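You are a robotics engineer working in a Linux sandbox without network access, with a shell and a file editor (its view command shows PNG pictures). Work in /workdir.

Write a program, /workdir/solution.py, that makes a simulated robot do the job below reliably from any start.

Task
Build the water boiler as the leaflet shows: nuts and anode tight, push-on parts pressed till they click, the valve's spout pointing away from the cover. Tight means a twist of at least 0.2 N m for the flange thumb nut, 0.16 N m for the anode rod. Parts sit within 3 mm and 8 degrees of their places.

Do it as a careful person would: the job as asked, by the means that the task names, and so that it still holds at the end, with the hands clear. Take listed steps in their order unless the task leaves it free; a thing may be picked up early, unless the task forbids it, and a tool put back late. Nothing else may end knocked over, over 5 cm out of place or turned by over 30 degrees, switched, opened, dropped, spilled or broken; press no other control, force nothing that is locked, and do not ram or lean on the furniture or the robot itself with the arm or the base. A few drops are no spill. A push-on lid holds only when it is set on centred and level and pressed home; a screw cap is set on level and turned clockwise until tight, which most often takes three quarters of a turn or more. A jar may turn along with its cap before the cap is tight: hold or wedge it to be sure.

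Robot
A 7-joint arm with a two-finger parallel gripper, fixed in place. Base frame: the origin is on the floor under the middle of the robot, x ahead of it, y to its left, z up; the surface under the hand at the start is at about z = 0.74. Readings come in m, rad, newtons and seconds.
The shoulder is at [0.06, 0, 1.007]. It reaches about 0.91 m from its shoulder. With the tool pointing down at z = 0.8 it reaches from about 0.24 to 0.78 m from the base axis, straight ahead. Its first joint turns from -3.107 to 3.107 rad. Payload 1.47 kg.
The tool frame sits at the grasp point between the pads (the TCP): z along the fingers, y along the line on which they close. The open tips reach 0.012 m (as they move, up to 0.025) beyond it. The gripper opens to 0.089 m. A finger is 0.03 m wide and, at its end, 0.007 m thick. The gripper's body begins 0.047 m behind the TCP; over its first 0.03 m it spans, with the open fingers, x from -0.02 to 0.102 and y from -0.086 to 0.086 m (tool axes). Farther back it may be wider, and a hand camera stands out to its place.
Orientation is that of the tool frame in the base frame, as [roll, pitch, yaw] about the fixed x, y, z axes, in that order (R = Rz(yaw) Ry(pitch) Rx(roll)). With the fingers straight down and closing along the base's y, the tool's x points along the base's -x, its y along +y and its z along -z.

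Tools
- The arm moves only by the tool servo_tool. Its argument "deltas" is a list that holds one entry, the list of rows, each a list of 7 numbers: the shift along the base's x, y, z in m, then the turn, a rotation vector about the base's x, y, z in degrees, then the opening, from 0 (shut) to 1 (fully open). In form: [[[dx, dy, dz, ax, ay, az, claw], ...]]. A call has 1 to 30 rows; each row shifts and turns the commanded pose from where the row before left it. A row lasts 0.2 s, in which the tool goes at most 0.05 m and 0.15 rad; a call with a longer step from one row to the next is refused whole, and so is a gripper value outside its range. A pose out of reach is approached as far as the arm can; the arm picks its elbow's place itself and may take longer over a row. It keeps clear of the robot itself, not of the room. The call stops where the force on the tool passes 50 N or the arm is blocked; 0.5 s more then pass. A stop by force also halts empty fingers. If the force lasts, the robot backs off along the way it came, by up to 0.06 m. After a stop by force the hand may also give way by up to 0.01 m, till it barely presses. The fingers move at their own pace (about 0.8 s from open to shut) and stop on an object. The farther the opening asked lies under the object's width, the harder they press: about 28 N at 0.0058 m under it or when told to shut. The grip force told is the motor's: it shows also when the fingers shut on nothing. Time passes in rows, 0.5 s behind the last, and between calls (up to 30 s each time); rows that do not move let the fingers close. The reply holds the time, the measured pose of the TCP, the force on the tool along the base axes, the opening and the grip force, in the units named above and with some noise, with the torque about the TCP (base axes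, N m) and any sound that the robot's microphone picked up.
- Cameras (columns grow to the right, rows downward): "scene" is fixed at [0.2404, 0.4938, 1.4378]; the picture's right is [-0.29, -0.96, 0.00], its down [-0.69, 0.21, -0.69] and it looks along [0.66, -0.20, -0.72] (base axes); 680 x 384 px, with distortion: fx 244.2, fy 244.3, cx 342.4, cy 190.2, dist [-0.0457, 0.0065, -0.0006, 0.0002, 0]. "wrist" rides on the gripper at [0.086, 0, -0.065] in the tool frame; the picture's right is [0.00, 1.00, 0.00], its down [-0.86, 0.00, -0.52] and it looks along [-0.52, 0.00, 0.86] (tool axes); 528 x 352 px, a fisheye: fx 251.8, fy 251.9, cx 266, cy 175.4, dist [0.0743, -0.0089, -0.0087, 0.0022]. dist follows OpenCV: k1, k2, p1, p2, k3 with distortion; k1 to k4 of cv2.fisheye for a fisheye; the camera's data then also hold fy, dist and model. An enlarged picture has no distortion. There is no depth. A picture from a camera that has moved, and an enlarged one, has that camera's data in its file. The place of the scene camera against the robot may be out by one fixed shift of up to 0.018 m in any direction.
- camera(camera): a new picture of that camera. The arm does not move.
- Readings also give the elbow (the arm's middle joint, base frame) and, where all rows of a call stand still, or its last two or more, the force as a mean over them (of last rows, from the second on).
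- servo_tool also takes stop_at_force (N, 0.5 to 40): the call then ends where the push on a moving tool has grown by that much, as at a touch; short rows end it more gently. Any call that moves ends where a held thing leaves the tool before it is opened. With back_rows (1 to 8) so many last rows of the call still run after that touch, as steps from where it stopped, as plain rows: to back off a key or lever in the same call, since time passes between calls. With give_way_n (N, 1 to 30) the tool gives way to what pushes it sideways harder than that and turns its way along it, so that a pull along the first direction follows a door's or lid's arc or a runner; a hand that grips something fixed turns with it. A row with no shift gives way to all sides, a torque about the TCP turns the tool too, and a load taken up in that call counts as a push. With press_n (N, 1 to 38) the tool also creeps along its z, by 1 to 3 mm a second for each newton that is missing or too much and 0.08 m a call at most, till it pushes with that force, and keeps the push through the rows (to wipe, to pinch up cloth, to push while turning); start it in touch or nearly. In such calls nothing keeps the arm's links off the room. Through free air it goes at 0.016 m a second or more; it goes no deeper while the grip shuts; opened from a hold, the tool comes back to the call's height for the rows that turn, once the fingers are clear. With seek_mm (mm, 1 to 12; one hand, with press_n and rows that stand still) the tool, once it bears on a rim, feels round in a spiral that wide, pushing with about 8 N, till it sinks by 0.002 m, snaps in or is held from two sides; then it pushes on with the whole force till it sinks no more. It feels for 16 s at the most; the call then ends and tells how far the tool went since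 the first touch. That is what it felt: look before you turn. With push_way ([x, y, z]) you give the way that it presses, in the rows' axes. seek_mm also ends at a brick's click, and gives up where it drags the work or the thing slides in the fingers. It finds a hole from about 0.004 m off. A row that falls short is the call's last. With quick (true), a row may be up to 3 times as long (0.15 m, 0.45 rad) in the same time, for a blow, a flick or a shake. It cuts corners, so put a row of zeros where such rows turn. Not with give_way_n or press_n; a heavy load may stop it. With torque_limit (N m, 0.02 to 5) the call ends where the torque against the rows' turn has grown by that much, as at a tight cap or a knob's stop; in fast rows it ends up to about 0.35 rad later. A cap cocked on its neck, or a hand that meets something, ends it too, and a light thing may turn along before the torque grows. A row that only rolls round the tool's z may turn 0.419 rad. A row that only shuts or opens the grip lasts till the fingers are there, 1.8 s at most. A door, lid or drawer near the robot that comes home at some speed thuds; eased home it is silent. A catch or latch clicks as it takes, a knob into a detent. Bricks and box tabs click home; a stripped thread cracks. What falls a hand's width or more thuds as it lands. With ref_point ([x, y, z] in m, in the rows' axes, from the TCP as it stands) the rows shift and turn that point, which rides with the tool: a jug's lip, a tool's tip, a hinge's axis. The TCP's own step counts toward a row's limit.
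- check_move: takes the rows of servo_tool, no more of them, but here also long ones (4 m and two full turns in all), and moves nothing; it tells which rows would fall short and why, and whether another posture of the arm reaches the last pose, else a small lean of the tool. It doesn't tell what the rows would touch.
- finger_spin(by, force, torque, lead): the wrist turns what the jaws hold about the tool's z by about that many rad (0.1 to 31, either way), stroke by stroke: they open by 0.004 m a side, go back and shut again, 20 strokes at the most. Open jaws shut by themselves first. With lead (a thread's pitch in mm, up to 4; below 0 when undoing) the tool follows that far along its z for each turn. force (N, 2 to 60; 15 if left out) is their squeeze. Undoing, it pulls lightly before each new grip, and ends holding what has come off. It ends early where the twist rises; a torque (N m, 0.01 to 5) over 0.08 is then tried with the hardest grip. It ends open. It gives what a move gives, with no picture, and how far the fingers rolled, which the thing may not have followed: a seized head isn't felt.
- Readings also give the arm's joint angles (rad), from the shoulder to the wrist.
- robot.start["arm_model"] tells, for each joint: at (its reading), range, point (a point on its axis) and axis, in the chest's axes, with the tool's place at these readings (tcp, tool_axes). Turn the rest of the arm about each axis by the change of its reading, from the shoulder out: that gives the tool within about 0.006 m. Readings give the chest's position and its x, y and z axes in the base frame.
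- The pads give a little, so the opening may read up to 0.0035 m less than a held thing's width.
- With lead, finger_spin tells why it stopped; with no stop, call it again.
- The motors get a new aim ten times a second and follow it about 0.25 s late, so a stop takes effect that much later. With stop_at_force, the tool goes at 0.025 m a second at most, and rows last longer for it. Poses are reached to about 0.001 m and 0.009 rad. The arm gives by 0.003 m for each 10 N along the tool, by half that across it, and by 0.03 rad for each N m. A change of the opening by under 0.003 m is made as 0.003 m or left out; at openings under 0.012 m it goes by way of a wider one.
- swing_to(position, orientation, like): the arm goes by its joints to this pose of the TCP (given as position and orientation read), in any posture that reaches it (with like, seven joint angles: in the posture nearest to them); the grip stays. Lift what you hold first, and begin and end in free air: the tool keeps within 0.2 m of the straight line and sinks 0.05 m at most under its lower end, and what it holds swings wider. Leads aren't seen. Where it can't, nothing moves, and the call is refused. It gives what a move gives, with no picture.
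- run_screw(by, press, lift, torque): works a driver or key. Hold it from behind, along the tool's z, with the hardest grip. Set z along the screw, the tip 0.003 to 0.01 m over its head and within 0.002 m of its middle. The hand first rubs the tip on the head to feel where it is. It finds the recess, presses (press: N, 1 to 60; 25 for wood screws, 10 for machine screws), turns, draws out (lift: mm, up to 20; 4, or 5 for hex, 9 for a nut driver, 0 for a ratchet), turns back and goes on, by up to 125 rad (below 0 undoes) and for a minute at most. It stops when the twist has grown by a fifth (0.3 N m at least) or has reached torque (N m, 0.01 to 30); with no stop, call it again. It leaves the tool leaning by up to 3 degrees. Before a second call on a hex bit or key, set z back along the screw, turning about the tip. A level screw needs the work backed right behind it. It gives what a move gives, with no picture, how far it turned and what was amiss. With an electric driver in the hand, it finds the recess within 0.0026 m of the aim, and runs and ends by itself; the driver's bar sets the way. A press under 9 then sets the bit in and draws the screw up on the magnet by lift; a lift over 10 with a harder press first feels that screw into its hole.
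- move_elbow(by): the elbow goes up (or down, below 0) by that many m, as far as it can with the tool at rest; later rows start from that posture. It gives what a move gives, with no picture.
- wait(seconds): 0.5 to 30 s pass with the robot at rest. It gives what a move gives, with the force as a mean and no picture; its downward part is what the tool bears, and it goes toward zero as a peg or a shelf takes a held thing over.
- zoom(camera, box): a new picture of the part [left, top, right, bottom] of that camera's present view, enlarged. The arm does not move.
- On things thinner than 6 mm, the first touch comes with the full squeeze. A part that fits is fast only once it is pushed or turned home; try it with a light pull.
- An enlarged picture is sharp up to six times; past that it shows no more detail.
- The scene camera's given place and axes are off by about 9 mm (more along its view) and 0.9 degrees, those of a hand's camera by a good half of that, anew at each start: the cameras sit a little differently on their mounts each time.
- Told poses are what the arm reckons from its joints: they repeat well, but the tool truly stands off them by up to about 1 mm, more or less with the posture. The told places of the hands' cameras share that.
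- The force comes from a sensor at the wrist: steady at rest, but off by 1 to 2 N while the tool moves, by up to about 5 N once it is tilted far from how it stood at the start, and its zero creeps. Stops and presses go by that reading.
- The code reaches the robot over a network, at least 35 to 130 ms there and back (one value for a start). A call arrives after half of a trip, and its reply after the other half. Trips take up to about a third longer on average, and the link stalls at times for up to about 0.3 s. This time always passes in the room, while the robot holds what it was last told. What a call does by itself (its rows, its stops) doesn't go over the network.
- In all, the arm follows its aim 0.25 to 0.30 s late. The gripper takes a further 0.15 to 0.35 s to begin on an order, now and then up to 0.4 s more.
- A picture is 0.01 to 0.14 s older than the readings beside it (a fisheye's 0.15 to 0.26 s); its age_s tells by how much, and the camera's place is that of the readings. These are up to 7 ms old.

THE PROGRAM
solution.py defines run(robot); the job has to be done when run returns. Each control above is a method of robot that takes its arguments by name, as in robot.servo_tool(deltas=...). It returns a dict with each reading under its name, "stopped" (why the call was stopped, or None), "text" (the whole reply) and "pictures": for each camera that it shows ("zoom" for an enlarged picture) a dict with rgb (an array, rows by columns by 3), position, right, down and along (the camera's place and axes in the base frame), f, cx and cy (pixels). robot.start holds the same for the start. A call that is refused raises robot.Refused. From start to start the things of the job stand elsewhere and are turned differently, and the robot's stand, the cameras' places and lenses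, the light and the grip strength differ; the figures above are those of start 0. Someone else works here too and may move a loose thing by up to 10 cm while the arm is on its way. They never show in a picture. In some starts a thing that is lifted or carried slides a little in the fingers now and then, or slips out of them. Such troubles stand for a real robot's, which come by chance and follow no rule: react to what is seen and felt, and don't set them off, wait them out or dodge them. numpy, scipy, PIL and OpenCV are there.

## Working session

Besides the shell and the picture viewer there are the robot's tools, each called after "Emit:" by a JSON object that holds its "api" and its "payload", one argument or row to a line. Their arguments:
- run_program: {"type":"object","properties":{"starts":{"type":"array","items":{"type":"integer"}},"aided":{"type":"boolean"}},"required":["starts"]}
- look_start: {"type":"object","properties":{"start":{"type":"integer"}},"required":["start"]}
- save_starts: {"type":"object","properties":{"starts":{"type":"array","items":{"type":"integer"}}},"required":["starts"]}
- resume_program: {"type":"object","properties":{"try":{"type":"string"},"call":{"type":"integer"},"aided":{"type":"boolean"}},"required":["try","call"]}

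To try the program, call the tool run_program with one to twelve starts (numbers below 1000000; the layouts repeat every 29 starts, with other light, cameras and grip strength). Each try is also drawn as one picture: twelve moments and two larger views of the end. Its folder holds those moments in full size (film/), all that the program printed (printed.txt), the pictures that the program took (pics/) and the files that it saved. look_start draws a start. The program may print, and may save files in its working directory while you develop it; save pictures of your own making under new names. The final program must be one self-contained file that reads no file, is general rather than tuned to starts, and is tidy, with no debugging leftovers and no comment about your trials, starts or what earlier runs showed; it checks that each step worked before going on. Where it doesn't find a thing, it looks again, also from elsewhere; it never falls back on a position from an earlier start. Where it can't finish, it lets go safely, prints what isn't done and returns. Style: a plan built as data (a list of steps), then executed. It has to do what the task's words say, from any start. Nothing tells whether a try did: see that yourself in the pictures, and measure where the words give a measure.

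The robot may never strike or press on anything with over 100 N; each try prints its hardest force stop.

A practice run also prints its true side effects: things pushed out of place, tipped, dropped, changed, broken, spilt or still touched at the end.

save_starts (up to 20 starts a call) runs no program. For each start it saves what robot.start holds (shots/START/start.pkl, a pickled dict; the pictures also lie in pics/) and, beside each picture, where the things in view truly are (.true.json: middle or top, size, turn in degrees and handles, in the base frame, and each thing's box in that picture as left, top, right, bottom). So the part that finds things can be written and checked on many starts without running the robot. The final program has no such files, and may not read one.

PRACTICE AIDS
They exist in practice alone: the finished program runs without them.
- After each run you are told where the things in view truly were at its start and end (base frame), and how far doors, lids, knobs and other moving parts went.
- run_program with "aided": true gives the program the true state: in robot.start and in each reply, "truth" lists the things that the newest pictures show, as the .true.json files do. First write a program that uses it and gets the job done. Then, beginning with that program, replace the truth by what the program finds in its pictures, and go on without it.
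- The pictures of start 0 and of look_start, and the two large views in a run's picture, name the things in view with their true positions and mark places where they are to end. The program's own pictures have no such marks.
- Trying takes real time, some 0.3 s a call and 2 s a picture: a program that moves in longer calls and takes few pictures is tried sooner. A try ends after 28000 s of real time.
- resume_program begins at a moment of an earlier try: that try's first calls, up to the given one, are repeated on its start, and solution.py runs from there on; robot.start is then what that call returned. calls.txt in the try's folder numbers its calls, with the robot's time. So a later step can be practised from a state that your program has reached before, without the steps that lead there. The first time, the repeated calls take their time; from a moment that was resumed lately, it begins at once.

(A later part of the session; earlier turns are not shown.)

Emit:
{"api": "run_program", "payload": {
  "starts": [241,242,243,244,245,246,247,248,249,258,262,263]
}}

```text
start 241: the program ran to its end; ended at 2850 s after 1451 calls; force stops 0; side effects: none; picture: runs/047_start241/film.png
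truly, at the start (base frame, m): boiler tank middle [0.394, 0.362, 0.812], turned -52.0 degrees; flange gasket middle [0.427, 0.069, 0.746], turned 40.0 degrees; heating element middle [0.54, -0.043, 0.794], turned -45.0 degrees; insulating bush middle [0.248, 0.286, 0.746], turned 76.0 degrees; insulating bush middle [0.074, 0.52, 0.746], turned -167.0 degrees; insulating bush middle [0.138, 0.694, 0.746], turned 5.0 degrees; insulating bush middle [0.214, 0.477, 0.746], turned -40.0 degrees; red pipe collar middle [0.075, 0.671, 0.745], turned 61.0 degrees; blue pipe collar middle [0.157, 0.319, 0.745], turned -173.0 degrees; flange thumb nut middle [0.516, 0.062, 0.747], turned -96.0 degrees; flange thumb nut middle [0.653, 0.266, 0.747], turned -174.0 degrees; flange thumb nut middle [0.753, 0.161, 0.747], turned -30.0 degrees; flange thumb nut middle [0.314, 0.168, 0.747], turned 9.0 degrees; rod thermostat middle [0.744, 0.034, 0.759], turned -165.0 degrees; terminal cover middle [0.285, 0.618, 0.779], turned -59.0 degrees; thermostat knob middle [0.038, 0.618, 0.749], turned -49.0 degrees
truly, at the end (base frame, m): boiler tank middle [0.394, 0.363, 0.812], turned -52.0 degrees; red pipe collar middle [0.508, 0.298, 0.845], turned 99.0 degrees; blue pipe collar middle [0.43, 0.236, 0.845], turned 58.0 degrees; terminal cover middle [0.35, 0.418, 0.879], turned -52.0 degrees; thermostat knob middle [0.351, 0.418, 0.928], turned -101.0 degrees; anode cap middle [0.441, 0.334, 0.853], turned -94.0 degrees; pilot lens middle [0.378, 0.285, 0.853], turned -37.0 degrees; safety valve middle [0.435, 0.23, 0.882], turned -50.0 degrees; pipe end cap middle [0.508, 0.297, 0.868], turned 81.0 degrees; rod holder middle [0.584, 0.171, 0.785], turned -50.0 degrees;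 element holder middle [0.54, -0.043, 0.777], turned -45.0 degrees

start 242: the program ran to its end; ended at 2937 s after 1570 calls; force stops 0; side effects: none; picture: runs/047_start242/film.png
truly, at the start (base frame, m): boiler tank middle [0.44, -0.071, 0.812], turned 21.0 degrees; flange gasket middle [0.374, -0.269, 0.746], turned -82.0 degrees; heating element middle [0.56, -0.527, 0.787], turned 165.0 degrees; insulating bush middle [0.25, 0.098, 0.746], turned 65.0 degrees; insulating bush middle [0.438, 0.311, 0.746], turned -130.0 degrees; insulating bush middle [0.339, 0.233, 0.746], turned 107.0 degrees; insulating bush middle [0.312, 0.41, 0.746], turned 63.0 degrees; red pipe collar middle [0.417, 0.391, 0.745], turned 63.0 degrees; blue pipe collar middle [0.256, 0.423, 0.745], turned -120.0 degrees; flange thumb nut middle [0.457, -0.362, 0.747], turned -27.0 degrees; flange thumb nut middle [0.708, -0.295, 0.747], turned -124.0 degrees; flange thumb nut middle [0.371, -0.382, 0.747], turned 4.0 degrees; flange thumb nut middle [0.289, -0.301, 0.747], turned -13.0 degrees; rod thermostat middle [0.595, -0.222, 0.759], turned -65.0 degrees; terminal cover middle [0.472, 0.215, 0.779], turned -175.0 degrees; thermostat knob middle [0.266, 0.313, 0.749], turned 129.0 degrees
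truly, at the end (base frame, m): boiler tank middle [0.44, -0.071, 0.812], turned 21.0 degrees; red pipe collar middle [0.537, 0.019, 0.845], turned -29.0 degrees; blue pipe collar middle [0.572, -0.074, 0.845], turned -158.0 degrees; terminal cover middle [0.375, -0.095, 0.879], turned 110.0 degrees; thermostat knob middle [0.375, -0.095, 0.929], turned 51.0 degrees; anode cap middle [0.482, -0.033, 0.853], turned 178.0 degrees; pilot lens middle [0.51, -0.108, 0.853], turned -53.0 degrees; safety valve middle [0.58, -0.071, 0.882], turned 21.0 degrees; pipe end cap middle [0.537, 0.019, 0.868], turned -60.0 degrees; rod holder middle [0.539, -0.319, 0.785], turned -84.0 degrees; water boiler leaflet middle [0.774, 0.123, 0.873], turned -82.0 degrees

start 243: the program ran to its end; ended at 3026 s after 1517 calls; force stops 0; side effects: none; picture: runs/047_start243/film.png
truly, at the start (base frame, m): boiler tank middle [0.437, -0.014, 0.812], turned 4.0 degrees; flange gasket middle [0.366, -0.174, 0.746], turned -28.0 degrees; heating element middle [0.344, -0.419, 0.794], turned -91.0 degrees; insulating bush middle [0.651, -0.006, 0.746], turned 55.0 degrees; insulating bush middle [0.603, 0.164, 0.746], turned -133.0 degrees; insulating bush middle [0.33, 0.141, 0.746], turned -29.0 degrees; insulating bush middle [0.484, 0.134, 0.746], turned 63.0 degrees; red pipe collar middle [0.372, 0.402, 0.745], turned -41.0 degrees; blue pipe collar middle [0.528, 0.42, 0.745], turned 136.0 degrees; flange thumb nut middle [0.307, -0.27, 0.747], turned -89.0 degrees; flange thumb nut middle [0.392, -0.268, 0.747], turned -123.0 degrees; flange thumb nut middle [0.257, -0.452, 0.747], turned -95.0 degrees; flange thumb nut middle [0.431, -0.483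, 0.747], turned -96.0 degrees; rod thermostat middle [0.631, -0.276, 0.759], turned 47.0 degrees; terminal cover middle [0.513, 0.285, 0.779], turned 166.0 degrees; thermostat knob middle [0.66, 0.488, 0.749], turned -177.0 degrees
truly, at the end (base frame, m): boiler tank middle [0.436, -0.014, 0.812], turned 4.0 degrees; red pipe collar middle [0.554, 0.045, 0.845], turned -167.0 degrees; blue pipe collar middle [0.562, -0.055, 0.845], turned -24.0 degrees; terminal cover middle [0.367, -0.019, 0.879], turned -174.0 degrees; thermostat knob middle [0.367, -0.019, 0.929], turned -157.0 degrees; anode cap middle [0.487, 0.01, 0.853], turned -61.0 degrees; pilot lens middle [0.493, -0.07, 0.853], turned 3.0 degrees; safety valve middle [0.57, -0.054, 0.882], turned 5.0 degrees; pipe end cap middle [0.554, 0.045, 0.868], turned 167.0 degrees; rod holder middle [0.522, -0.272, 0.785], turned -91.0 degrees; water boiler leaflet middle [0.81, 0.056, 0.873], turned -83.0 degrees

start 244: the program ran to its end; ended at 3037 s after 1533 calls; force stops 0; side effects: none; picture: runs/047_start244/film.png
truly, at the start (base frame, m): boiler tank middle [0.506, 0.128, 0.812], turned -91.0 degrees; flange gasket middle [0.7, -0.177, 0.746], turned -84.0 degrees; heating element middle [0.408, -0.315, 0.794], turned -87.0 degrees; insulating bush middle [0.328, 0.401, 0.746], turned -41.0 degrees; insulating bush middle [0.277, 0.462, 0.746], turned -57.0 degrees; insulating bush middle [0.439, 0.41, 0.746], turned 18.0 degrees; red pipe collar middle [0.372, 0.623, 0.745], turned 37.0 degrees; blue pipe collar middle [0.613, 0.523, 0.745], turned 95.0 degrees; flange thumb nut middle [0.507, -0.226, 0.747], turned 0.0 degrees; flange thumb nut middle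 [0.334, 0.005, 0.747], turned 4.0 degrees; flange thumb nut middle [0.641, -0.353, 0.747], turned -141.0 degrees; flange thumb nut middle [0.55, -0.428, 0.747], turned 23.0 degrees; rod thermostat middle [0.526, -0.283, 0.759], turned 116.0 degrees; terminal cover middle [0.658, 0.422, 0.779], turned 102.0 degrees; thermostat knob middle [0.408, 0.344, 0.749], turned -27.0 degrees; anode rod middle [0.53, -0.169, 0.751], turned 166.0 degrees
truly, at the end (base frame, m): boiler tank middle [0.506, 0.128, 0.812], turned -91.0 degrees; red pipe collar middle [0.555, 0.006, 0.845], turned -2.0 degrees; blue pipe collar middle [0.455, 0.006, 0.845], turned 47.0 degrees; terminal cover middle [0.507, 0.198, 0.879], turned 91.0 degrees; thermostat knob middle [0.507, 0.198, 0.929], turned -73.0 degrees; anode cap middle [0.526, 0.076, 0.853], turned 28.0 degrees; pilot lens middle [0.446, 0.077, 0.853], turned -29.0 degrees; safety valve middle [0.455, -0.001, 0.882], turned -90.0 degrees; pipe end cap middle [0.555, 0.005, 0.868], turned 16.0 degrees; rod holder middle [0.575, -0.158, 0.785], turned -74.0 degrees; element holder middle [0.408, -0.315, 0.777], turned -87.0 degrees

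start 245: the program ran to its end; ended at 2389 s after 1256 calls; force stops 0; side effects: none; picture: runs/047_start245/film.png
truly, at the start (base frame, m): boiler tank middle [0.433, 0.348, 0.812], turned -43.0 degrees; flange gasket middle [0.476, 0.089, 0.746], turned 67.0 degrees; heating element middle [0.757, -0.002, 0.794], turned -57.0 degrees; insulating bush middle [0.4, 0.211, 0.746], turned -151.0 degrees; insulating bush middle [0.595, 0.425, 0.746], turned 31.0 degrees; insulating bush middle [0.223, 0.492, 0.746], turned 101.0 degrees; insulating bush middle [0.33, 0.512, 0.746], turned 118.0 degrees; red pipe collar middle [0.249, 0.731, 0.745], turned -53.0 degrees; blue pipe collar middle [0.177, 0.414, 0.745], turned -32.0 degrees; flange thumb nut middle [0.284, 0.279, 0.747], turned -144.0 degrees; flange thumb nut middle [0.36, 0.169, 0.747], turned -116.0 degrees; flange thumb nut middle [0.704, 0.263, 0.747], turned -1.0 degrees; flange thumb nut middle [0.79, 0.251, 0.747], turned 132.0 degrees; rod thermostat middle [0.54, 0.154, 0.759], turned -145.0 degrees; terminal cover middle [0.433, 0.668, 0.779], turned 132.0 degrees; thermostat knob middle [0.106, 0.598, 0.749], turned 163.0 degrees
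truly, at the end (base frame, m): boiler tank middle [0.433, 0.348, 0.812], turned -43.0 degrees; red pipe collar middle [0.556, 0.302, 0.845], turned -101.0 degrees; blue pipe collar middle [0.489, 0.228, 0.845], turned -33.0 degrees; terminal cover middle [0.381, 0.395, 0.879], turned 137.0 degrees; thermostat knob middle [0.381, 0.395, 0.929], turned 121.0 degrees; anode cap middle [0.485, 0.327, 0.853], turned 96.0 degrees; pilot lens middle [0.431, 0.268, 0.853], turned -34.0 degrees; safety valve middle [0.494, 0.223, 0.882], turned -44.0 degrees; pipe end cap middle [0.557, 0.302, 0.868], turned 65.0 degrees; rod holder middle [0.683, 0.192, 0.785], turned -43.0 degrees

start 246: the program ran to its end; ended at 2463 s after 1294 calls; force stops 0; side effects: none; picture: runs/047_start246/film.png
truly, at the start (base frame, m): boiler tank middle [0.492, -0.004, 0.812], turned -84.0 degrees; flange gasket middle [0.353, -0.192, 0.746], turned 39.0 degrees; heating element middle [0.442, -0.353, 0.794], turned -85.0 degrees; insulating bush middle [0.657, 0.009, 0.746], turned -21.0 degrees; insulating bush middle [0.326, 0.284, 0.746], turned 109.0 degrees; insulating bush middle [0.442, 0.313, 0.746], turned -114.0 degrees; insulating bush middle [0.4, 0.545, 0.746], turned -13.0 degrees; red pipe collar middle [0.306, 0.201, 0.745], turned -17.0 degrees; blue pipe collar middle [0.445, 0.382, 0.745], turned 107.0 degrees; flange thumb nut middle [0.353, -0.404, 0.747], turned 73.0 degrees; flange thumb nut middle [0.327, -0.115, 0.747], turned 125.0 degrees; flange thumb nut middle [0.358, -0.271, 0.747], turned 19.0 degrees; flange thumb nut middle [0.71, -0.264, 0.747], turned -41.0 degrees; rod thermostat middle [0.357, 0.006, 0.759], turned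 -117.0 degrees; terminal cover middle [0.558, 0.262, 0.779], turned 111.0 degrees; thermostat knob middle [0.434, 0.236, 0.749], turned 21.0 degrees
truly, at the end (base frame, m): boiler tank middle [0.492, -0.004, 0.812], turned -84.0 degrees; red pipe collar middle [0.555, -0.12, 0.845], turned 65.0 degrees; blue pipe collar middle [0.455, -0.13, 0.845], turned 79.0 degrees; terminal cover middle [0.484, 0.066, 0.879], turned 96.0 degrees; thermostat knob middle [0.485, 0.066, 0.929], turned -17.0 degrees; anode cap middle [0.517, -0.054, 0.853], turned 112.0 degrees; pilot lens middle [0.438, -0.062, 0.853], turned -74.0 degrees; safety valve middle [0.456, -0.138, 0.882], turned -85.0 degrees; pipe end cap middle [0.554, -0.12, 0.868], turned 27.0 degrees; rod holder middle [0.577, -0.287, 0.785], turned -84.0 degrees; element holder middle [0.442, -0.353, 0.777], turned -85.0 degrees

start 247: the program ran to its end; ended at 2435 s after 1249 calls; force stops 0; side effects: none; picture: runs/047_start247/film.png
truly, at the start (base frame, m): boiler tank middle [0.437, -0.045, 0.812], turned -86.0 degrees; flange gasket middle [0.293, -0.203, 0.746], turned 18.0 degrees; heating element middle [0.344, -0.51, 0.794], turned -107.0 degrees; insulating bush middle [0.248, 0.214, 0.746], turned -176.0 degrees; insulating bush middle [0.408, 0.358, 0.746], turned -21.0 degrees; insulating bush middle [0.292, 0.319, 0.746], turned -102.0 degrees; insulating bush middle [0.426, 0.46, 0.746], turned -142.0 degrees; red pipe collar middle [0.285, 0.006, 0.745], turned -51.0 degrees; blue pipe collar middle [0.344, 0.268, 0.745], turned -156.0 degrees; flange thumb nut middle [0.409, -0.306, 0.747], turned -180.0 degrees; flange thumb nut middle [0.57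, -0.058, 0.747], turned 14.0 degrees; flange thumb nut middle [0.308, -0.329, 0.747], turned 174.0 degrees; flange thumb nut middle [0.384, -0.392, 0.747], turned -53.0 degrees; rod thermostat middle [0.576, -0.44, 0.759], turned -94.0 degrees; terminal cover middle [0.567, 0.217, 0.779], turned 101.0 degrees; thermostat knob middle [0.295, 0.079, 0.749], turned -128.0 degrees
truly, at the end (base frame, m): boiler tank middle [0.437, -0.045, 0.812], turned -86.0 degrees; red pipe collar middle [0.494, -0.163, 0.845], turned 145.0 degrees; blue pipe collar middle [0.394, -0.169, 0.845], turned -179.0 degrees; terminal cover middle [0.432, 0.025, 0.879], turned 93.0 degrees; thermostat knob middle [0.433, 0.025, 0.928], turned 55.0 degrees; anode cap middle [0.46, -0.095, 0.853], turned 118.0 degrees; pilot lens middle [0.38, -0.1, 0.853], turned 27.0 degrees; safety valve middle [0.395, -0.178, 0.882], turned -88.0 degrees; pipe end cap middle [0.494, -0.163, 0.868], turned 11.0 degrees; rod holder middle [0.506, -0.333, 0.785], turned -88.0 degrees; element holder middle [0.344, -0.51, 0.777], turned -107.0 degrees

start 248: the program ran to its end; ended at 2467 s after 1256 calls; force stops 1, the hardest at 50 N; side effects: none; picture: runs/047_start248/film.png
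truly, at the start (base frame, m): boiler tank middle [0.482, -0.102, 0.812], turned -96.0 degrees; flange gasket middle [0.286, -0.25, 0.746], turned 156.0 degrees; heating element middle [0.306, -0.426, 0.794], turned -83.0 degrees; insulating bush middle [0.399, 0.392, 0.746], turned -157.0 degrees; insulating bush middle [0.62, 0.046, 0.746], turned 15.0 degrees; insulating bush middle [0.423, 0.103, 0.746], turned 165.0 degrees; insulating bush middle [0.642, 0.299, 0.746], turned -116.0 degrees; red pipe collar middle [0.361, 0.231, 0.745], turned 168.0 degrees; blue pipe collar middle [0.554, 0.28, 0.745], turned -174.0 degrees; flange thumb nut middle [0.636, -0.425, 0.747], turned 88.0 degrees; flange thumb nut middle [0.627, -0.258, 0.747], turned 151.0 degrees; rod thermostat middle [0.554, -0.399, 0.759], turned -102.0 degrees; terminal cover middle [0.668, 0.171, 0.779], turned -169.0 degrees; thermostat knob middle [0.63, -0.002, 0.749], turned -6.0 degrees; anode rod middle [0.302, -0.173, 0.752], turned -175.0 degrees; anode cap middle [0.432, 0.187, 0.753], turned 123.0 degrees
truly, at the end (base frame, m): boiler tank middle [0.482, -0.102, 0.812], turned -96.0 degrees; red pipe collar middle [0.519, -0.229, 0.845], turned 102.0 degrees; blue pipe collar middle [0.42, -0.218, 0.845], turned 126.0 degrees; terminal cover middle [0.489, -0.033, 0.879], turned 174.0 degrees; thermostat knob middle [0.489, -0.033, 0.929], turned -41.0 degrees; anode cap middle [0.496, -0.156, 0.853], turned 73.0 degrees; pilot lens middle [0.417, -0.148, 0.853], turned -110.0 degrees; safety valve middle [0.419, -0.226, 0.882], turned -97.0 degrees; pipe end cap middle [0.519, -0.229, 0.868], turned 58.0 degrees

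start 249: the program ran to its end; ended at 2549 s after 1262 calls; force stops 0; side effects: none; picture: runs/047_start249/film.png
truly, at the start (base frame, m): boiler tank middle [0.505, -0.063, 0.812], turned -94.0 degrees; flange gasket middle [0.358, -0.26, 0.746], turned 0.0 degrees; heating element middle [0.366, -0.481, 0.794], turned -89.0 degrees; insulating bush middle [0.658, 0.051, 0.746], turned -71.0 degrees; insulating bush middle [0.432, 0.423, 0.746], turned -78.0 degrees; insulating bush middle [0.467, 0.347, 0.746], turned 13.0 degrees; insulating bush middle [0.351, 0.145, 0.746], turned -78.0 degrees; red pipe collar middle [0.345, 0.244, 0.745], turned 79.0 degrees; blue pipe collar middle [0.543, 0.474, 0.745], turned -121.0 degrees; flange thumb nut middle [0.338, -0.123, 0.747], turned -151.0 degrees; flange thumb nut middle [0.392, -0.328, 0.747], turned 14.0 degrees; flange thumb nut middle [0.742, -0.233, 0.747], turned 149.0 degrees; flange thumb nut middle [0.474, -0.532, 0.747], turned 164.0 degrees; rod thermostat middle [0.656, -0.364, 0.759], turned -144.0 degrees; terminal cover middle [0.575, 0.215, 0.779], turned 106.0 degrees; thermostat knob middle [0.392, 0.345, 0.749], turned 136.0 degrees
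truly, at the end (base frame, m): boiler tank middle [0.505, -0.063, 0.812], turned -94.0 degrees; red pipe collar middle [0.546, -0.189, 0.845], turned 74.0 degrees; blue pipe collar middle [0.446, -0.181, 0.845], turned -173.0 degrees; terminal cover middle [0.51, 0.007, 0.879], turned 85.0 degrees; thermostat knob middle [0.51, 0.007, 0.928], turned 89.0 degrees; anode cap middle [0.521, -0.116, 0.853], turned -55.0 degrees; pilot lens middle [0.441, -0.111, 0.853], turned -73.0 degrees; safety valve middle [0.446, -0.189, 0.882], turned -95.0 degrees; pipe end cap middle [0.546, -0.188, 0.868], turned 77.0 degrees; rod holder middle [0.518, -0.376, 0.785], turned -93.0 degrees; element holder middle [0.367, -0.481, 0.777], turned -89.0 degrees

start 258: the program ran to its end; ended at 2702 s after 1407 calls; force stops 0; side effects: none; picture: runs/047_start258/film.png
truly, at the start (base frame, m): boiler tank middle [0.401, 0.295, 0.812], turned -48.0 degrees; flange gasket middle [0.363, 0.115, 0.746], turned -134.0 degrees; heating element middle [0.699, -0.062, 0.794], turned -43.0 degrees; insulating bush middle [0.114, 0.484, 0.746], turned 148.0 degrees; insulating bush middle [0.243, 0.422, 0.746], turned -136.0 degrees; insulating bush middle [0.095, 0.602, 0.746], turned -11.0 degrees; insulating bush middle [-0.036, 0.524, 0.746], turned 32.0 degrees; red pipe collar middle [0.284, 0.176, 0.745], turned 150.0 degrees; blue pipe collar middle [0.148, 0.738, 0.745], turned 15.0 degrees; flange thumb nut middle [0.601, 0.068, 0.747], turned -28.0 degrees; flange thumb nut middle [0.795, 0.145, 0.747], turned -70.0 degrees; flange thumb nut middle [0.575, 0.347, 0.747], turned 57.0 degrees; flange thumb nut middle [0.616, 0.233, 0.747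], turned -146.0 degrees; rod thermostat middle [0.487, 0.426, 0.759], turned -75.0 degrees; terminal cover middle [0.317, 0.563, 0.779], turned -53.0 degrees; thermostat knob middle [0.223, 0.683, 0.749], turned -101.0 degrees
truly, at the end (base frame, m): boiler tank middle [0.401, 0.295, 0.812], turned -48.0 degrees; red pipe collar middle [0.52, 0.238, 0.845], turned -25.0 degrees; blue pipe collar middle [0.446, 0.171, 0.845], turned 96.0 degrees; terminal cover middle [0.354, 0.347, 0.879], turned -46.0 degrees; thermostat knob middle [0.354, 0.347, 0.929], turned -149.0 degrees; anode cap middle [0.451, 0.27, 0.853], turned -9.0 degrees; pilot lens middle [0.391, 0.216, 0.853], turned -25.0 degrees; safety valve middle [0.451, 0.166, 0.882], turned -47.0 degrees; pipe end cap middle [0.52, 0.238, 0.868], turned -108.0 degrees; rod holder middle [0.636, 0.117, 0.785], turned -48.0 degrees

start 262: the program ran to its end; ended at 2507 s after 1284 calls; force stops 1, the hardest at 50 N; side effects: none; picture: runs/047_start262/film.png
truly, at the start (base frame, m): boiler tank middle [0.5, 0.242, 0.812], turned -53.0 degrees; flange gasket middle [0.622, -0.001, 0.746], turned 120.0 degrees; heating element middle [0.656, -0.215, 0.794], turned -51.0 degrees; insulating bush middle [0.226, 0.669, 0.746], turned -173.0 degrees; insulating bush middle [0.168, 0.327, 0.746], turned 146.0 degrees; insulating bush middle [0.306, 0.249, 0.746], turned 18.0 degrees; insulating bush middle [0.535, 0.599, 0.746], turned -7.0 degrees; red pipe collar middle [0.145, 0.47, 0.745], turned -46.0 degrees; blue pipe collar middle [0.287, 0.435, 0.745], turned -36.0 degrees; flange thumb nut middle [0.851, -0.024, 0.747], turned 2.0 degrees; flange thumb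 nut middle [0.691, -0.076, 0.747], turned -155.0 degrees; flange thumb nut middle [0.454, 0.017, 0.747], turned -77.0 degrees; flange thumb nut middle [0.701, 0.209, 0.747], turned 147.0 degrees; rod thermostat middle [0.384, 0.111, 0.759], turned -67.0 degrees; terminal cover middle [0.41, 0.507, 0.779], turned -148.0 degrees; thermostat knob middle [0.228, 0.367, 0.749], turned 154.0 degrees
truly, at the end (base frame, m): boiler tank middle [0.5, 0.242, 0.812], turned -53.0 degrees; red pipe collar middle [0.613, 0.175, 0.845], turned -39.0 degrees; blue pipe collar middle [0.533, 0.114, 0.845], turned -63.0 degrees; terminal cover middle [0.458, 0.298, 0.879], turned -144.0 degrees; thermostat knob middle [0.458, 0.298, 0.929], turned 115.0 degrees; anode cap middle [0.547, 0.212, 0.853], turned 126.0 degrees; pilot lens middle [0.483, 0.164, 0.853], turned -77.0 degrees; safety valve middle [0.537, 0.108, 0.882], turned -55.0 degrees; pipe end cap middle [0.613, 0.174, 0.868], turned -76.0 degrees; rod holder middle [0.699, 0.042, 0.785], turned -51.0 degrees

start 263: the program ran to its end; ended at 2554 s after 1329 calls; force stops 0; side effects: none; picture: runs/047_start263/film.png
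truly, at the start (base frame, m): boiler tank middle [0.425, 0.368, 0.812], turned -38.0 degrees; flange gasket middle [0.842, 0.047, 0.746], turned -99.0 degrees; heating element middle [0.655, -0.039, 0.794], turned -80.0 degrees; insulating bush middle [0.483, 0.539, 0.746], turned 91.0 degrees; insulating bush middle [0.195, 0.451, 0.746], turned 59.0 degrees; insulating bush middle [0.15, 0.486, 0.746], turned 174.0 degrees; red pipe collar middle [0.137, 0.581, 0.745], turned -170.0 degrees; blue pipe collar middle [0.061, 0.728, 0.745], turned 67.0 degrees; flange thumb nut middle [0.205, 0.371, 0.747], turned -46.0 degrees; flange thumb nut middle [0.393, 0.106, 0.747], turned 147.0 degrees; flange thumb nut middle [0.503, 0.021, 0.747], turned 86.0 degrees; flange thumb nut middle [0.741, 0.102, 0.747], turned -143.0 degrees; rod thermostat middle [0.342, 0.184, 0.759], turned -163.0 degrees; terminal cover middle [0.283, 0.651, 0.779], turned 83.0 degrees; thermostat knob middle [0.016, 0.507, 0.749], turned 138.0 degrees; anode rod middle [0.596, 0.105, 0.752], turned -36.0 degrees
truly, at the end (base frame, m): boiler tank middle [0.424, 0.368, 0.812], turned -38.0 degrees; red pipe collar middle [0.551, 0.332, 0.845], turned -178.0 degrees; blue pipe collar middle [0.489, 0.253, 0.845], turned -16.0 degrees; terminal cover middle [0.369, 0.411, 0.879], turned 52.0 degrees; thermostat knob middle [0.369, 0.411, 0.929], turned 108.0 degrees; anode cap middle [0.477, 0.351, 0.853], turned 121.0 degrees; pilot lens middle [0.428, 0.289, 0.853], turned -43.0 degrees; safety valve middle [0.495, 0.248, 0.882], turned -38.0 degrees; pipe end cap middle [0.551, 0.331, 0.868], turned -32.0 degrees; rod holder middle [0.658, 0.195, 0.785], turned -43.0 degrees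; element holder middle [0.655, -0.039, 0.777], turned -80.0 degrees
```

```bash
cd /workdir; cp -al runs/047_* keep/ 2>/dev/null; ./tr.sh 047 10; grep -h "BY JOINTS\|CROSS\|MAKE ROOM" runs/047_start*/log.txt | wc -l;  grep "BY JOINTS\|CROSS.*by joints\|MAKE ROOM" runs/047_start*/log.txt | cut -c15-200 | head -50
```

```text
241: The boiler is built.
    [602]  {} f [0.1, 0.1, -0.4] w 0.006 0.1 | stopped in row 24: the held thing left the tool
  TROUBLE[602] the anode is not in the fingers [cross, cruise, reach, check_hold]
    [1031]  {} f [0.2, 1.0, -0.1] w 0.0219 0.1 | stopped in row 14: the held thing left the tool
  TROUBLE[1031] the pipe cap is not in the fingers [cross, cruise, reach, check_hold]
    [1068]  {} f [1.1, -0.4, 4.1] w 0.0292 26.5 | heard: pop 
  TROUBLE[1115] the pipe cap did not go into its place [attempt, put_on, insert]
    [1288]  {} f [-0.1, 1.0, -1.7] w 0.0299 27.6 | stops so far: 1 / stopped in row 26: the arm was blocked (arm near the robots body)
  TROUBLE[1288] the arm was stopped (stopped in row 26: the arm was blocked (arm near the robots body)
  valve: the arm was stopped (stopped in row 26: the arm was blocked (arm near the robots body)
  TROUBLE[1332] the valve is not in the fingers [cross, cruise, reach, check_hold]
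242: The boiler is built.
  TROUBLE[1240] the blue collar is caught on its way [attempt, put_on]
243: The boiler is built.
    [164]  {} f [-0.1, -0.1, 0.3] w 0.0237 0.1 | stopped in row 3: the held thing left the tool
  TROUBLE[164] the element is not in the fingers [cross, cruise, reach, check_hold]
  TROUBLE[329] the bush is no longer where it was [attempt, put_on, fetch, take]
    [405]  {} f [-0.1, 0.7, 0.0] w 0.0155 0.0 | stopped in row 4: the held thing left the tool
  TROUBLE[405] the nut is not in the fingers [cross, cruise, reach, check_hold]
    [444]  {} f [0.0, 0.2, -0.1] w 0.0181 0.1 | stopped in row 3: the held thing left the tool
  TROUBLE[444] the nut is not in the fingers [cross, cruise, reach, check_hold]
244: The boiler is built.
  TROUBLE[478] the fingers did not close on the nut as they should [attempt, put_on, fetch, take]
    [523]  {} f [0.1, 1.3, 0.0] w 0.0182 0.1 | stopped in row 4: the held thing left the tool
  TROUBLE[523] the nut is not in the fingers [cross, cruise, reach, check_hold]
245: The boiler is built.
  TROUBLE[355] the nut is no longer where it was [attempt, put_on, fetch, take]
246: The boiler is built.
  TROUBLE[122] the fingers did not close on the gasket as they should [attempt, put_on, fetch, take]
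    [174]  {} f [0.2, -0.2, 0.5] w 0.0446 2.7 | stopped in row 3: the held thing left the tool
247: The boiler is built.
  TROUBLE[431] the nut is no longer where it was [attempt, put_on, fetch, take]
248: The boiler is built.
249: The boiler is built.
    [1026]  {} f [0.9, 0.0, 1.2] w 0.0 21.9 | heard: pop 
258: The boiler is built.
262: The boiler is built.
263: The boiler is built.
    [993]  {} f [-0.4, 0.7, 0.6] w 0.026 0.0 | stopped in row 9: the held thing left the tool
  TROUBLE[993] the knob is not in the fingers [cross, cruise, reach, check_hold]
6
242/log.txt:   BY JOINTS 767 [-0.64  0.82  0.95  1.37 -0.49  2.03  0.27] -> [-0.08 -0.11 -0.    2.28  0.    0.97 -0.26] None
242/log.txt:   CROSS 772 by joints True [-0.09 -0.11  0.01  2.27  0.    0.98 -0.26]
248/log.txt:   BY JOINTS 698 [ 0.2   1.   -0.96  1.06  0.43  2.11 -0.5 ] -> [-0.34  0.02 -0.    2.13  0.    0.99 -0.26] None
248/log.txt:   CROSS 704 by joints True [-0.29  0.02 -0.06  2.13  0.    0.99 -0.26]
```

```bash
cd /workdir && ./lg.sh 047 241 1025 1340 | grep -v "nudge\|fit\[" | cut -c1-240 | head -70; python3 trc.py 047 241 1280 1293
```

```text
1280 2601 [-0.072  0.658  0.836] [-0.15 -0.11 -0.98] [ 1.68  0.96  0.06  0.98  0.13  1.31 -0.99] [-0.3  1.2 -0.7] 0.0461 0.1
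1282 2602 [-0.071  0.658  0.822] [-0.15 -0.11 -0.98] [ 1.68  0.96  0.06  1.    0.13  1.27 -0.99] [-0.5  1.3 -0.2] 0.0461 0.1
1283 2605 [-0.071  0.658  0.776] [-0.16 -0.11 -0.98] [ 1.7   1.02  0.03  1.03  0.16  1.19 -1.02] [-0.2  0.8 -0.5] 0.0461 0.0
1284 2606 [-0.071  0.658  0.777] [-0.16 -0.11 -0.98] [ 1.7   1.02  0.03  1.03  0.16  1.19 -1.02] [-0.2  1.  -0.3] 0.0299 28.5
1285 2607 [-0.071  0.658  0.777] [-0.16 -0.11 -0.98] [ 1.7   1.02  0.03  1.03  0.16  1.19 -1.02] [-0.3  1.  -0.5] 0.0299 27.9
1286 2608 [-0.071  0.658  0.786] [-0.16 -0.11 -0.98] [ 1.7   1.    0.03  1.03  0.16  1.21 -1.02] [-0.3  1.1 -2.1] 0.0299 28.0
1287 2610 [-0.07   0.658  0.822] [-0.16 -0.11 -0.98] [ 1.69  0.96  0.03  1.    0.15  1.28 -1.  ] [ 0.1  1.3 -2.6] 0.0299 27.5
1288 2615 [-0.029  0.657  0.822] [ 0.06  0.16 -0.98] [ 1.93  0.72 -0.27  1.51  0.12  0.78  1.57] [-0.1  1.  -1.7] 0.0299 27.6
1289 2618 [-0.029  0.657  0.862] [ 0.06  0.16 -0.98] [ 1.94  0.66 -0.27  1.48  0.1   0.86  1.57] [-0.1  0.9 -1.7] 0.0299 27.7
1290 2620 [-0.028  0.656  0.823] [ 0.06  0.18 -0.98] [ 1.95  0.71 -0.28  1.53  0.13  0.76  1.67] [-0.3  1.  -1.5] 0.0299 27.3
1291 2621 [-0.029  0.657  0.803] [ 0.06  0.18 -0.98] [ 1.91  0.74 -0.22  1.53  0.09  0.72  1.7 ] [-0.4  0.9 -1.4] 0.0299 27.9
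1292 2622 [-0.029  0.656  0.802] [ 0.06  0.18 -0.98] [ 1.91  0.74 -0.23  1.54  0.09  0.72  1.69] [-0.3  0.5 -1.7] 0.0299 27.8
```

```bash
cd /workdir && for s in 241 249; do echo $s; grep -E "heard|===" runs/047_start$s/log.txt | sed -e 's/servo_tool.*| / /' | tail -24 | cut -c1-80 | tr '\n' ';'; echo; done; grep -h "leant\|touched something" runs/047_start*/log.txt | head
```

```text
241
=== bush [241] t 327.3 cpu 41;=== nut [268] t 366.4 cpu 47;=== nut [340] t 587.2 cpu 52;=== nut [414] t 812.9 cpu 58;=== nut [487] t 1037.2 cpu 63;=== anode [558] t 1260.0 cpu 70;=== thermostat [698] t 1593.2 cpu 84;  [783]  heard: snap ;=== anode cap [789] t 1741.0 cpu 94;  [819]  heard: snap ;=== cover [826] t 1788.4 cpu 97;  [853]  heard: snap ;=== lamp [860] t 1836.3 cpu 103;  [899]  heard: snap ;=== knob [905] t 1893.6 cpu 105;  [932]  heard: snap ;=== blue collar [940] t 1945.9 cpu 112;=== red collar [989] t 2020.0 cpu 126;=== pipe cap [1016] t 2064.5 cpu 131;  [1068]  heard: pop ;  [1069]  heard: snap ;  [1263]  heard: snap ;=== valve [1271] t 2569.5 cpu 171;  [1438]  heard: snap / stops so far: 1 ;
249
=== bush [245] t 352.9 cpu 40;=== nut [271] t 392.4 cpu 45;=== nut [345] t 628.9 cpu 51;=== nut [418] t 855.8 cpu 56;=== nut [488] t 1087.6 cpu 63;=== anode [562] t 1324.1 cpu 71;=== thermostat [693] t 1668.5 cpu 80;  [789]  heard: snap ;=== anode cap [795] t 1833.9 cpu 90;  [841]  heard: snap ;=== cover [847] t 1910.6 cpu 96;  [876]  heard: snap ;=== lamp [883] t 1963.8 cpu 102;  [972]  heard: snap ;=== knob [977] t 2106.6 cpu 113;  [1024]  heard: snap ;  [1026]  heard: pop ;  [1027]  heard: snap ;=== blue collar [1030] t 2180.9 cpu 116;=== red collar [1082] t 2268.7 cpu 132;=== pipe cap [1108] t 2310.8 cpu 138;  [1158]  heard: snap ;=== valve [1165] t 2397.9 cpu 148;  [1250]  heard: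 snap ;
```

```bash
cd /workdir && awk '/=== pipe cap/{f=1} f' runs/047_start241/log.txt | grep -E "take\[|STUDY|TROUBLE|release|ON PLACE|LOOKS|heard|seek_mm|suspect" | sed -e "s/ tq \[[^]]*\]//" | cut -c1-200 | head -60; cat src/62_study.py | sed -n 60,163p
```

```text
 take[1020] pipe cap at [0.104 0.786 0.755] tilt 0 lean 20 20 roll 0.0 cost 1.6 w 30.2 46.2 grip [-4.4  0.  33.5] 
TROUBLE[1031] the pipe cap is not in the fingers ['g', 'cross', 'cruise', 'reach', 'check_hold']
  STUDY[1049] pipe cap views 3 trust 0.79 at [0.353 0.756 0.756] tilt 0 
 take[1049] pipe cap at [0.353 0.756 0.756] tilt 0 lean 20 20 roll -0.0 cost 3.8 w 30.2 46.2 grip [-0.4  0.  35.5] 
  [1067] servo_tool {'press_n': 8, 'seek_mm': 3, 'push_way': [0, 0, -1]} t 2174.9 p [0.4965, 0.2881, 0.9103] f [2.8, -0.3, 7.8] w 0.0292 26.5 | the tool went since the first touch: [-0.0015, -0.0031, 
  [1068] servo_tool {} t 2176.1 p [0.4956, 0.2882, 0.9104] f [1.1, -0.4, 4.1] w 0.0292 26.5 | heard: pop 
  [1069] servo_tool {} t 2177.4 p [0.4947, 0.2883, 0.9103] f [0.5, 0.4, 2.0] w 0.0292 27.0 | heard: snap 
  [1071] servo_tool {'press_n': 8, 'seek_mm': 3, 'push_way': [0, 0, -1]} t 2195.7 p [0.4934, 0.2855, 0.9103] f [2.6, -1.0, 7.5] w 0.0292 26.9 | the tool went since the first touch: [-0.0013, -0.003, -
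  [1082] servo_tool {'press_n': 8, 'seek_mm': 3, 'push_way': [0, 0, -1]} t 2222.2 p [0.497, 0.2882, 0.9101] f [2.4, -0.9, 8.0] w 0.0292 27.0 | the tool went since the first touch: [-0.0012, -0.0027, -
  [1085] servo_tool {'press_n': 8, 'seek_mm': 3, 'push_way': [0, 0, -1]} t 2241.6 p [0.4939, 0.2855, 0.9099] f [2.8, -1.2, 8.2] w 0.0292 26.9 | the tool went since the first touch: [-0.0014, -0.0029, 
  [1097] servo_tool {'press_n': 8, 'seek_mm': 3, 'push_way': [0, 0, -1]} t 2269.1 p [0.4962, 0.2883, 0.9101] f [2.7, -1.2, 7.9] w 0.0292 26.9 | the tool went since the first touch: [-0.0016, -0.0029, 
  [1100] servo_tool {'press_n': 8, 'seek_mm': 3, 'push_way': [0, 0, -1]} t 2288.4 p [0.4928, 0.2862, 0.9102] f [2.3, -0.7, 7.8] w 0.0292 26.7 | the tool went since the first touch: [-0.0014, -0.003, -
  [1110] servo_tool {'press_n': 8, 'seek_mm': 3, 'push_way': [0, 0, -1]} t 2314.0 p [0.4966, 0.2882, 0.9099] f [2.3, -0.2, 7.3] w 0.0292 27.2 | the tool went since the first touch: [-0.0022, -0.0029, 
  [1113] servo_tool {'press_n': 8, 'seek_mm': 3, 'push_way': [0, 0, -1]} t 2333.4 p [0.4931, 0.2854, 0.9104] f [2.2, -1.7, 8.0] w 0.0292 26.5 | the tool went since the first touch: [-0.001, -0.0028, -
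TROUBLE[1115] the pipe cap did not go into its place ['persist', '<lambda>', 'attempt', 'put_on', 'insert']
   release[1125] foot [-275.4  -31.4    3.4] tilt 0.2 f [-0.1  0.9  0.2] 
  STUDY[1152] pipe cap views 5 trust 0.70 at [0.2   0.56  0.754] tilt 180 
 take[1152] pipe cap at [0.2   0.56  0.754] tilt 180 lean 50 -40 roll -0.0 cost 4.6 w 30.2 46.2 grip [ 6.  -0.  15.9] 
   release[1168] foot [-288.2 -124.4   15. ] tilt 90.0 f [-0.3  1.2  0.5] 
  STUDY[1198] pipe cap views 5 trust 0.85 at [0.121 0.5   0.755] tilt 91 
 take[1198] pipe cap at [0.121 0.5   0.755] tilt 91 lean 50 -41 roll -0.0 cost 4.7 w 30.2 46.2 grip [ 8.6  0.  37. ] 
   release[1213] foot [-277.4 -130.6    0.9] tilt 0.1 f [-0.7  0.8  0.2] 
  STUDY[1243] pipe cap views 5 trust 0.90 at [0.121 0.5   0.754] tilt 0 
 take[1243] pipe cap at [0.121 0.5   0.754] tilt 0 lean 0 0 roll 0.0 cost 0.6 w 30.2 46.2 grip [-0.   0.  34.3] 
  [1263] servo_tool {} t 2562.2 p [0.5078, 0.297, 0.8891] f [-3.9, -2.5, 16.7] w 0.0299 27.4 | heard: snap 
   release[1266] foot [121.5  50.  114.4] tilt 0.3 f [ 0.5  0.9 -0.4] 
   LOOKS HOME pipe cap True
 take[1277] valve at [-0.084  0.652  0.752] tilt 89 lean 5 4 roll -0.17 cost 3.9 w 30.0 46.0 grip [-21.    0.   20.9] 
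TROUBLE[1288] the arm was stopped (stopped in row 26: the arm was blocked (arm near the robot's body); the commanded pose is now the measured one) ['<genexpr>', 'g', 'cross', 'cruise', 'reach']
   release[1295] foot [-506.7 -166.7   14.7] tilt 90.1 f [-0.6  1.4 -0.4] 
  STUDY[1320] valve views 5 trust 0.88 at [-0.02   0.667  0.752] tilt 90 
 take[1320] valve at [-0.02   0.667  0.752] tilt 90 lean 60 -30 roll -0.0 cost 4.2 w 21.8 37.8 grip [20.3  0.  66.3] 
TROUBLE[1332] the valve is not in the fingers ['g', 'cross', 'cruise', 'reach', 'check_hold']
  STUDY[1357] valve views 5 trust 0.87 at [0.    0.68  0.752] tilt 90 
 take[1357] valve at [0.    0.68  0.752] tilt 90 lean 60 -30 roll 0.0 cost 4.3 w 21.8 37.8 grip [20.4 -0.  66.3] 
   release[1376] foot [-389.2 -145.7    0.1] tilt 0.0 f [-0.2  0.6 -0.3] 
  STUDY[1402] valve views 5 trust 0.86 at [0.044 0.574 0.768] tilt 0 
 take[1402] valve at [0.044 0.574 0.768] tilt 0 lean 0 0 roll -0.0 cost 1.2 w 30.0 46.0 grip [-0.   0.  46.3] 
   release[1419] foot [122.4 -49.2 123.2] tilt 0.2 f [-1.   0.8 -4. ] 
  [1438] servo_tool {} t 2836.3 p [0.4311, 0.2355, 0.9349] f [-3.7, -0.7, 15.9] w 0.0 21.9 | heard: snap / stops so far: 1 
   LOOKS HOME valve True
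            fresh = cv2.morphologyEx(np.float32(self.gains[colour] > 1), cv2.MORPH_OPEN, np.ones((3, 3), np.uint8))
            amount = cv2.boxFilter(fresh, -1, window, normalize=False, borderType=cv2.BORDER_CONSTANT) * pixel ** 2 / areas.mean()
            shown = shown + np.sqrt(np.clip(amount * colours.size / count, 0, 1)) * count / colours.size
        shown = cv2.GaussianBlur(shown ** 2, (0, 0), window[0] / 6)
        peaks = np.argwhere((shown > 0.15) & (shown == ndimage.maximum_filter(shown, window)))
        return [(shown[row, column], self.picture.eye + self.rays[row, column] * (self.far[row, column] - shape.reach / 2))
                for row, column in peaks]


def hunt(surprises, shape, centre, relief):
    """Lets many random poses climb toward what the pictures show; returns the best few that differ."""
    chance, skin = np.random.default_rng(0), (shape.skin - shape.middle)[::len(shape.skin) // 150 + 1]

    def judge(rotations, middles):
        points = skin @ rotations.transpose(0, 2, 1) + middles[:, None]
        middles[:, 2] += np.maximum(TABLE_Z - points[..., 2].min(1), -np.maximum(relief.room(points, 4).min(1) - 2 * MM, 0))
        return sum(s.gain(shape, rotations, middles - rotations @ shape.middle) for s in surprises)

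    rotations = Rotation.random(800, 0).as_matrix()
    middles = centre + chance.normal(0, 0.01 + 0.15 * shape.reach, (800, 3))
    worth = judge(rotations, middles)
    for count, size in zip(np.geomspace(300, 40, 60).astype(int), np.geomspace(0.3, 0.02, 60)):
        kept = np.argsort(-worth)[:count]
        rotations, middles, worth = rotations[kept], middles[kept], worth[kept]
        steps = chance.normal(0, size, (count, 6)) * (chance.random((count, 6)) < 0.6)
        turned, shifted = rotations @ Rotation.from_rotvec(steps[:, :3] * [1.5, 1.5, 4]).as_matrix(), middles + 0.7 * shape.reach * steps[:, 3:]
        new_worth = judge(turned, shifted)
        better = new_worth > worth
        rotations[better], middles[better], worth[better] = turned[better], shifted[better], new_worth[better]
    poses = []
    for k in np.argsort(-worth):
        if all(angle_between(rotations[k][:, 2], pose[:3, 2]) > 25 * DEG for pose in poses):
            poses.append(pose_of(middles[k] - rotations[k] @ shape.middle, rotations[k]))
    return poses[:3]


def end_over_end(shape, pose):
    return pose @ turn_about(shape.middle * UP, (np.pi, 0, 0))


def plumbed(shape, pose):
    """The pose with its axis made vertical if it nearly is."""
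    swing = swing_onto(pose[:3, 2], np.copysign(UP, pose[2, 2]))
    return turn_about(apply(pose, shape.middle), swing) @ pose if norm(swing) < 5 * DEG else pose


def appraise(surprises, shape, pose, others):
    """How well pictures from several sides bear a pose out: a worth to rank poses by, and a trust."""
    pictures, worth, borne, borders = [s.picture for s in surprises], 0.0, 0.0, 0.0
    for surprise, picture in zip(surprises, pictures):
        seen = fit_shape([picture], shape, pose, (0.5, 0.5, 0.5, 0.5, 0.5, 0.5), others=others)[0]
        outline = Outline(picture, shape, seen, 4, others, 5000)
        girth = 2 * np.sqrt(np.pi * aspects(shape)[2].mean()) / outline.gap
        offset, strength = outline.nearest(1.0)
        support = (np.abs(offset) < 1.5) * strength
        worth += (support - 0.4).sum() / girth + 0.5 * surprise.gain(shape, seen[None, :3, :3], seen[None, :3, 3])[0]
        borne, borders = borne + support[outline.border].sum(), borders + max(outline.border.sum(), 0.3 * girth)
    return worth / len(pictures), trust_from(borne / borders, colour_match(pictures, shape, pose, others))


def find_pose(surprises, shape, seeds, others, relief):
    """The pose of a shape that may lie in any way near the first of some likely poses, and the trust in it."""
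    pictures, found = [s.picture for s in surprises], hunt(surprises, shape, apply(seeds[0], shape.middle), relief)
    swing = min(3 * MM / shape.reach / DEG, 7)
    guesses = [*seeds, *found, *(end_over_end(shape, pose) for pose in (seeds[0], *found[:2]))]
    poses = [plumbed(shape, fit_shape(pictures, shape, pose, (2.5, 2.5, 3, swing, swing, 3), pose, others)[0]) for pose in guesses]
    verdicts = [appraise(surprises, shape, pose, others) for pose in poses]
    return poses[verdicts.index(max(verdicts))], max(verdicts)[1]


def fit_held(picture, shape, expected, others, area):
    """The pose of a shape between the fingers, where it may have slid or swung about the pads."""
    axes, closing = turn(z=heading(picture.tool[:3, 1]) - np.pi / 2), picture.tool[:3, 1]
    pads = UP * apply(inverse(expected) @ picture.tool, 0.018 * UP)
    pivot, twist = apply(expected, pads), 0.5 if shape is SHAPES["valve"] else 3
    nod = 3 if any(shape is SHAPES[kind] for kind in PEGS) else 0.3
    seen, share = fit_shape([picture], shape, expected, (2, 1, 2.5, 0.5, nod, twist), axes, others, pads)
    if share < 0.7:
        surprise, swings = Surprise(picture, others, area), np.arange(-90, 91, 6) * DEG
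        slides = [shift(*apply(axes, (x * MM, 0, z * MM))) for x in range(-6, 7, 3) for z in range(-9, 4, 3)]
        poses = np.array([[slide @ turn_about(pivot, swing * closing) @ expected for slide in slides] for swing in swings])
        gains = np.array([surprise.gain(shape, row[:, :3, :3], row[:, :3, 3]) for row in poses])
        guesses = [poses[k, gains[k].argmax()] for k in np.argsort(-gains.max(1))[:5:2]]
        guesses += [turn_about(pivot, swing * DEG * closing) @ expected for swing in (0, -15, 15, -30, 30)]
        fits = [seen] + [fit_shape([picture], shape, guess, (3, 1, 4, 0.5, 6, twist), axes, others, pads)[0] for guess in guesses]
        seen = max(fits, key=lambda fit: appraise([surprise], shape, fit, others)[0] - 0.15 * (fit is not fits[0])
                   - 0.2 * min(norm(turn_between(expected, fit)), 0.5))
    if shape.is_round:
        seen = seen @ turn(z=heading((inverse(seen) @ turn(*swing_onto(expected[:3, 2], seen[:3, 2])) @ expected)[:3, 0]))
    if shape.reach < 0.035:   # one picture tells distance poorly, so small parts are taken to slide downward only
        ray, ahead = apply(seen, pads) - picture.eye, axes[:3, 0]
        seen = shift(*ray * ((pivot - apply(seen, pads)) @ ahead) / max(ray @ ahead, 0.03)) @ seen
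    return seen


def spout_turn(picture, pose):
    """By how much the spout of an upright valve, seen from above, stands off the x axis of a pose."""
    probes = np.array(list(itertools.product(np.arange(20, 29), np.arange(-8, 8.1, 0.5), [31.5]))) * MM
    signs, yaws = np.where(np.abs(probes[:, 1]) < 4.4 * MM, 1, -1), np.arange(-180, 180, 0.5) * DEG
    pixels = picture.project([apply(pose @ turn(z=yaw), probes) for yaw in yaws])
    shown = ndimage.gaussian_filter1d(sample(np.float32(picture.likeness["brass"]), pixels / 2) @ signs, 4, mode="wrap")
    return yaws[shown.argmax()]
```

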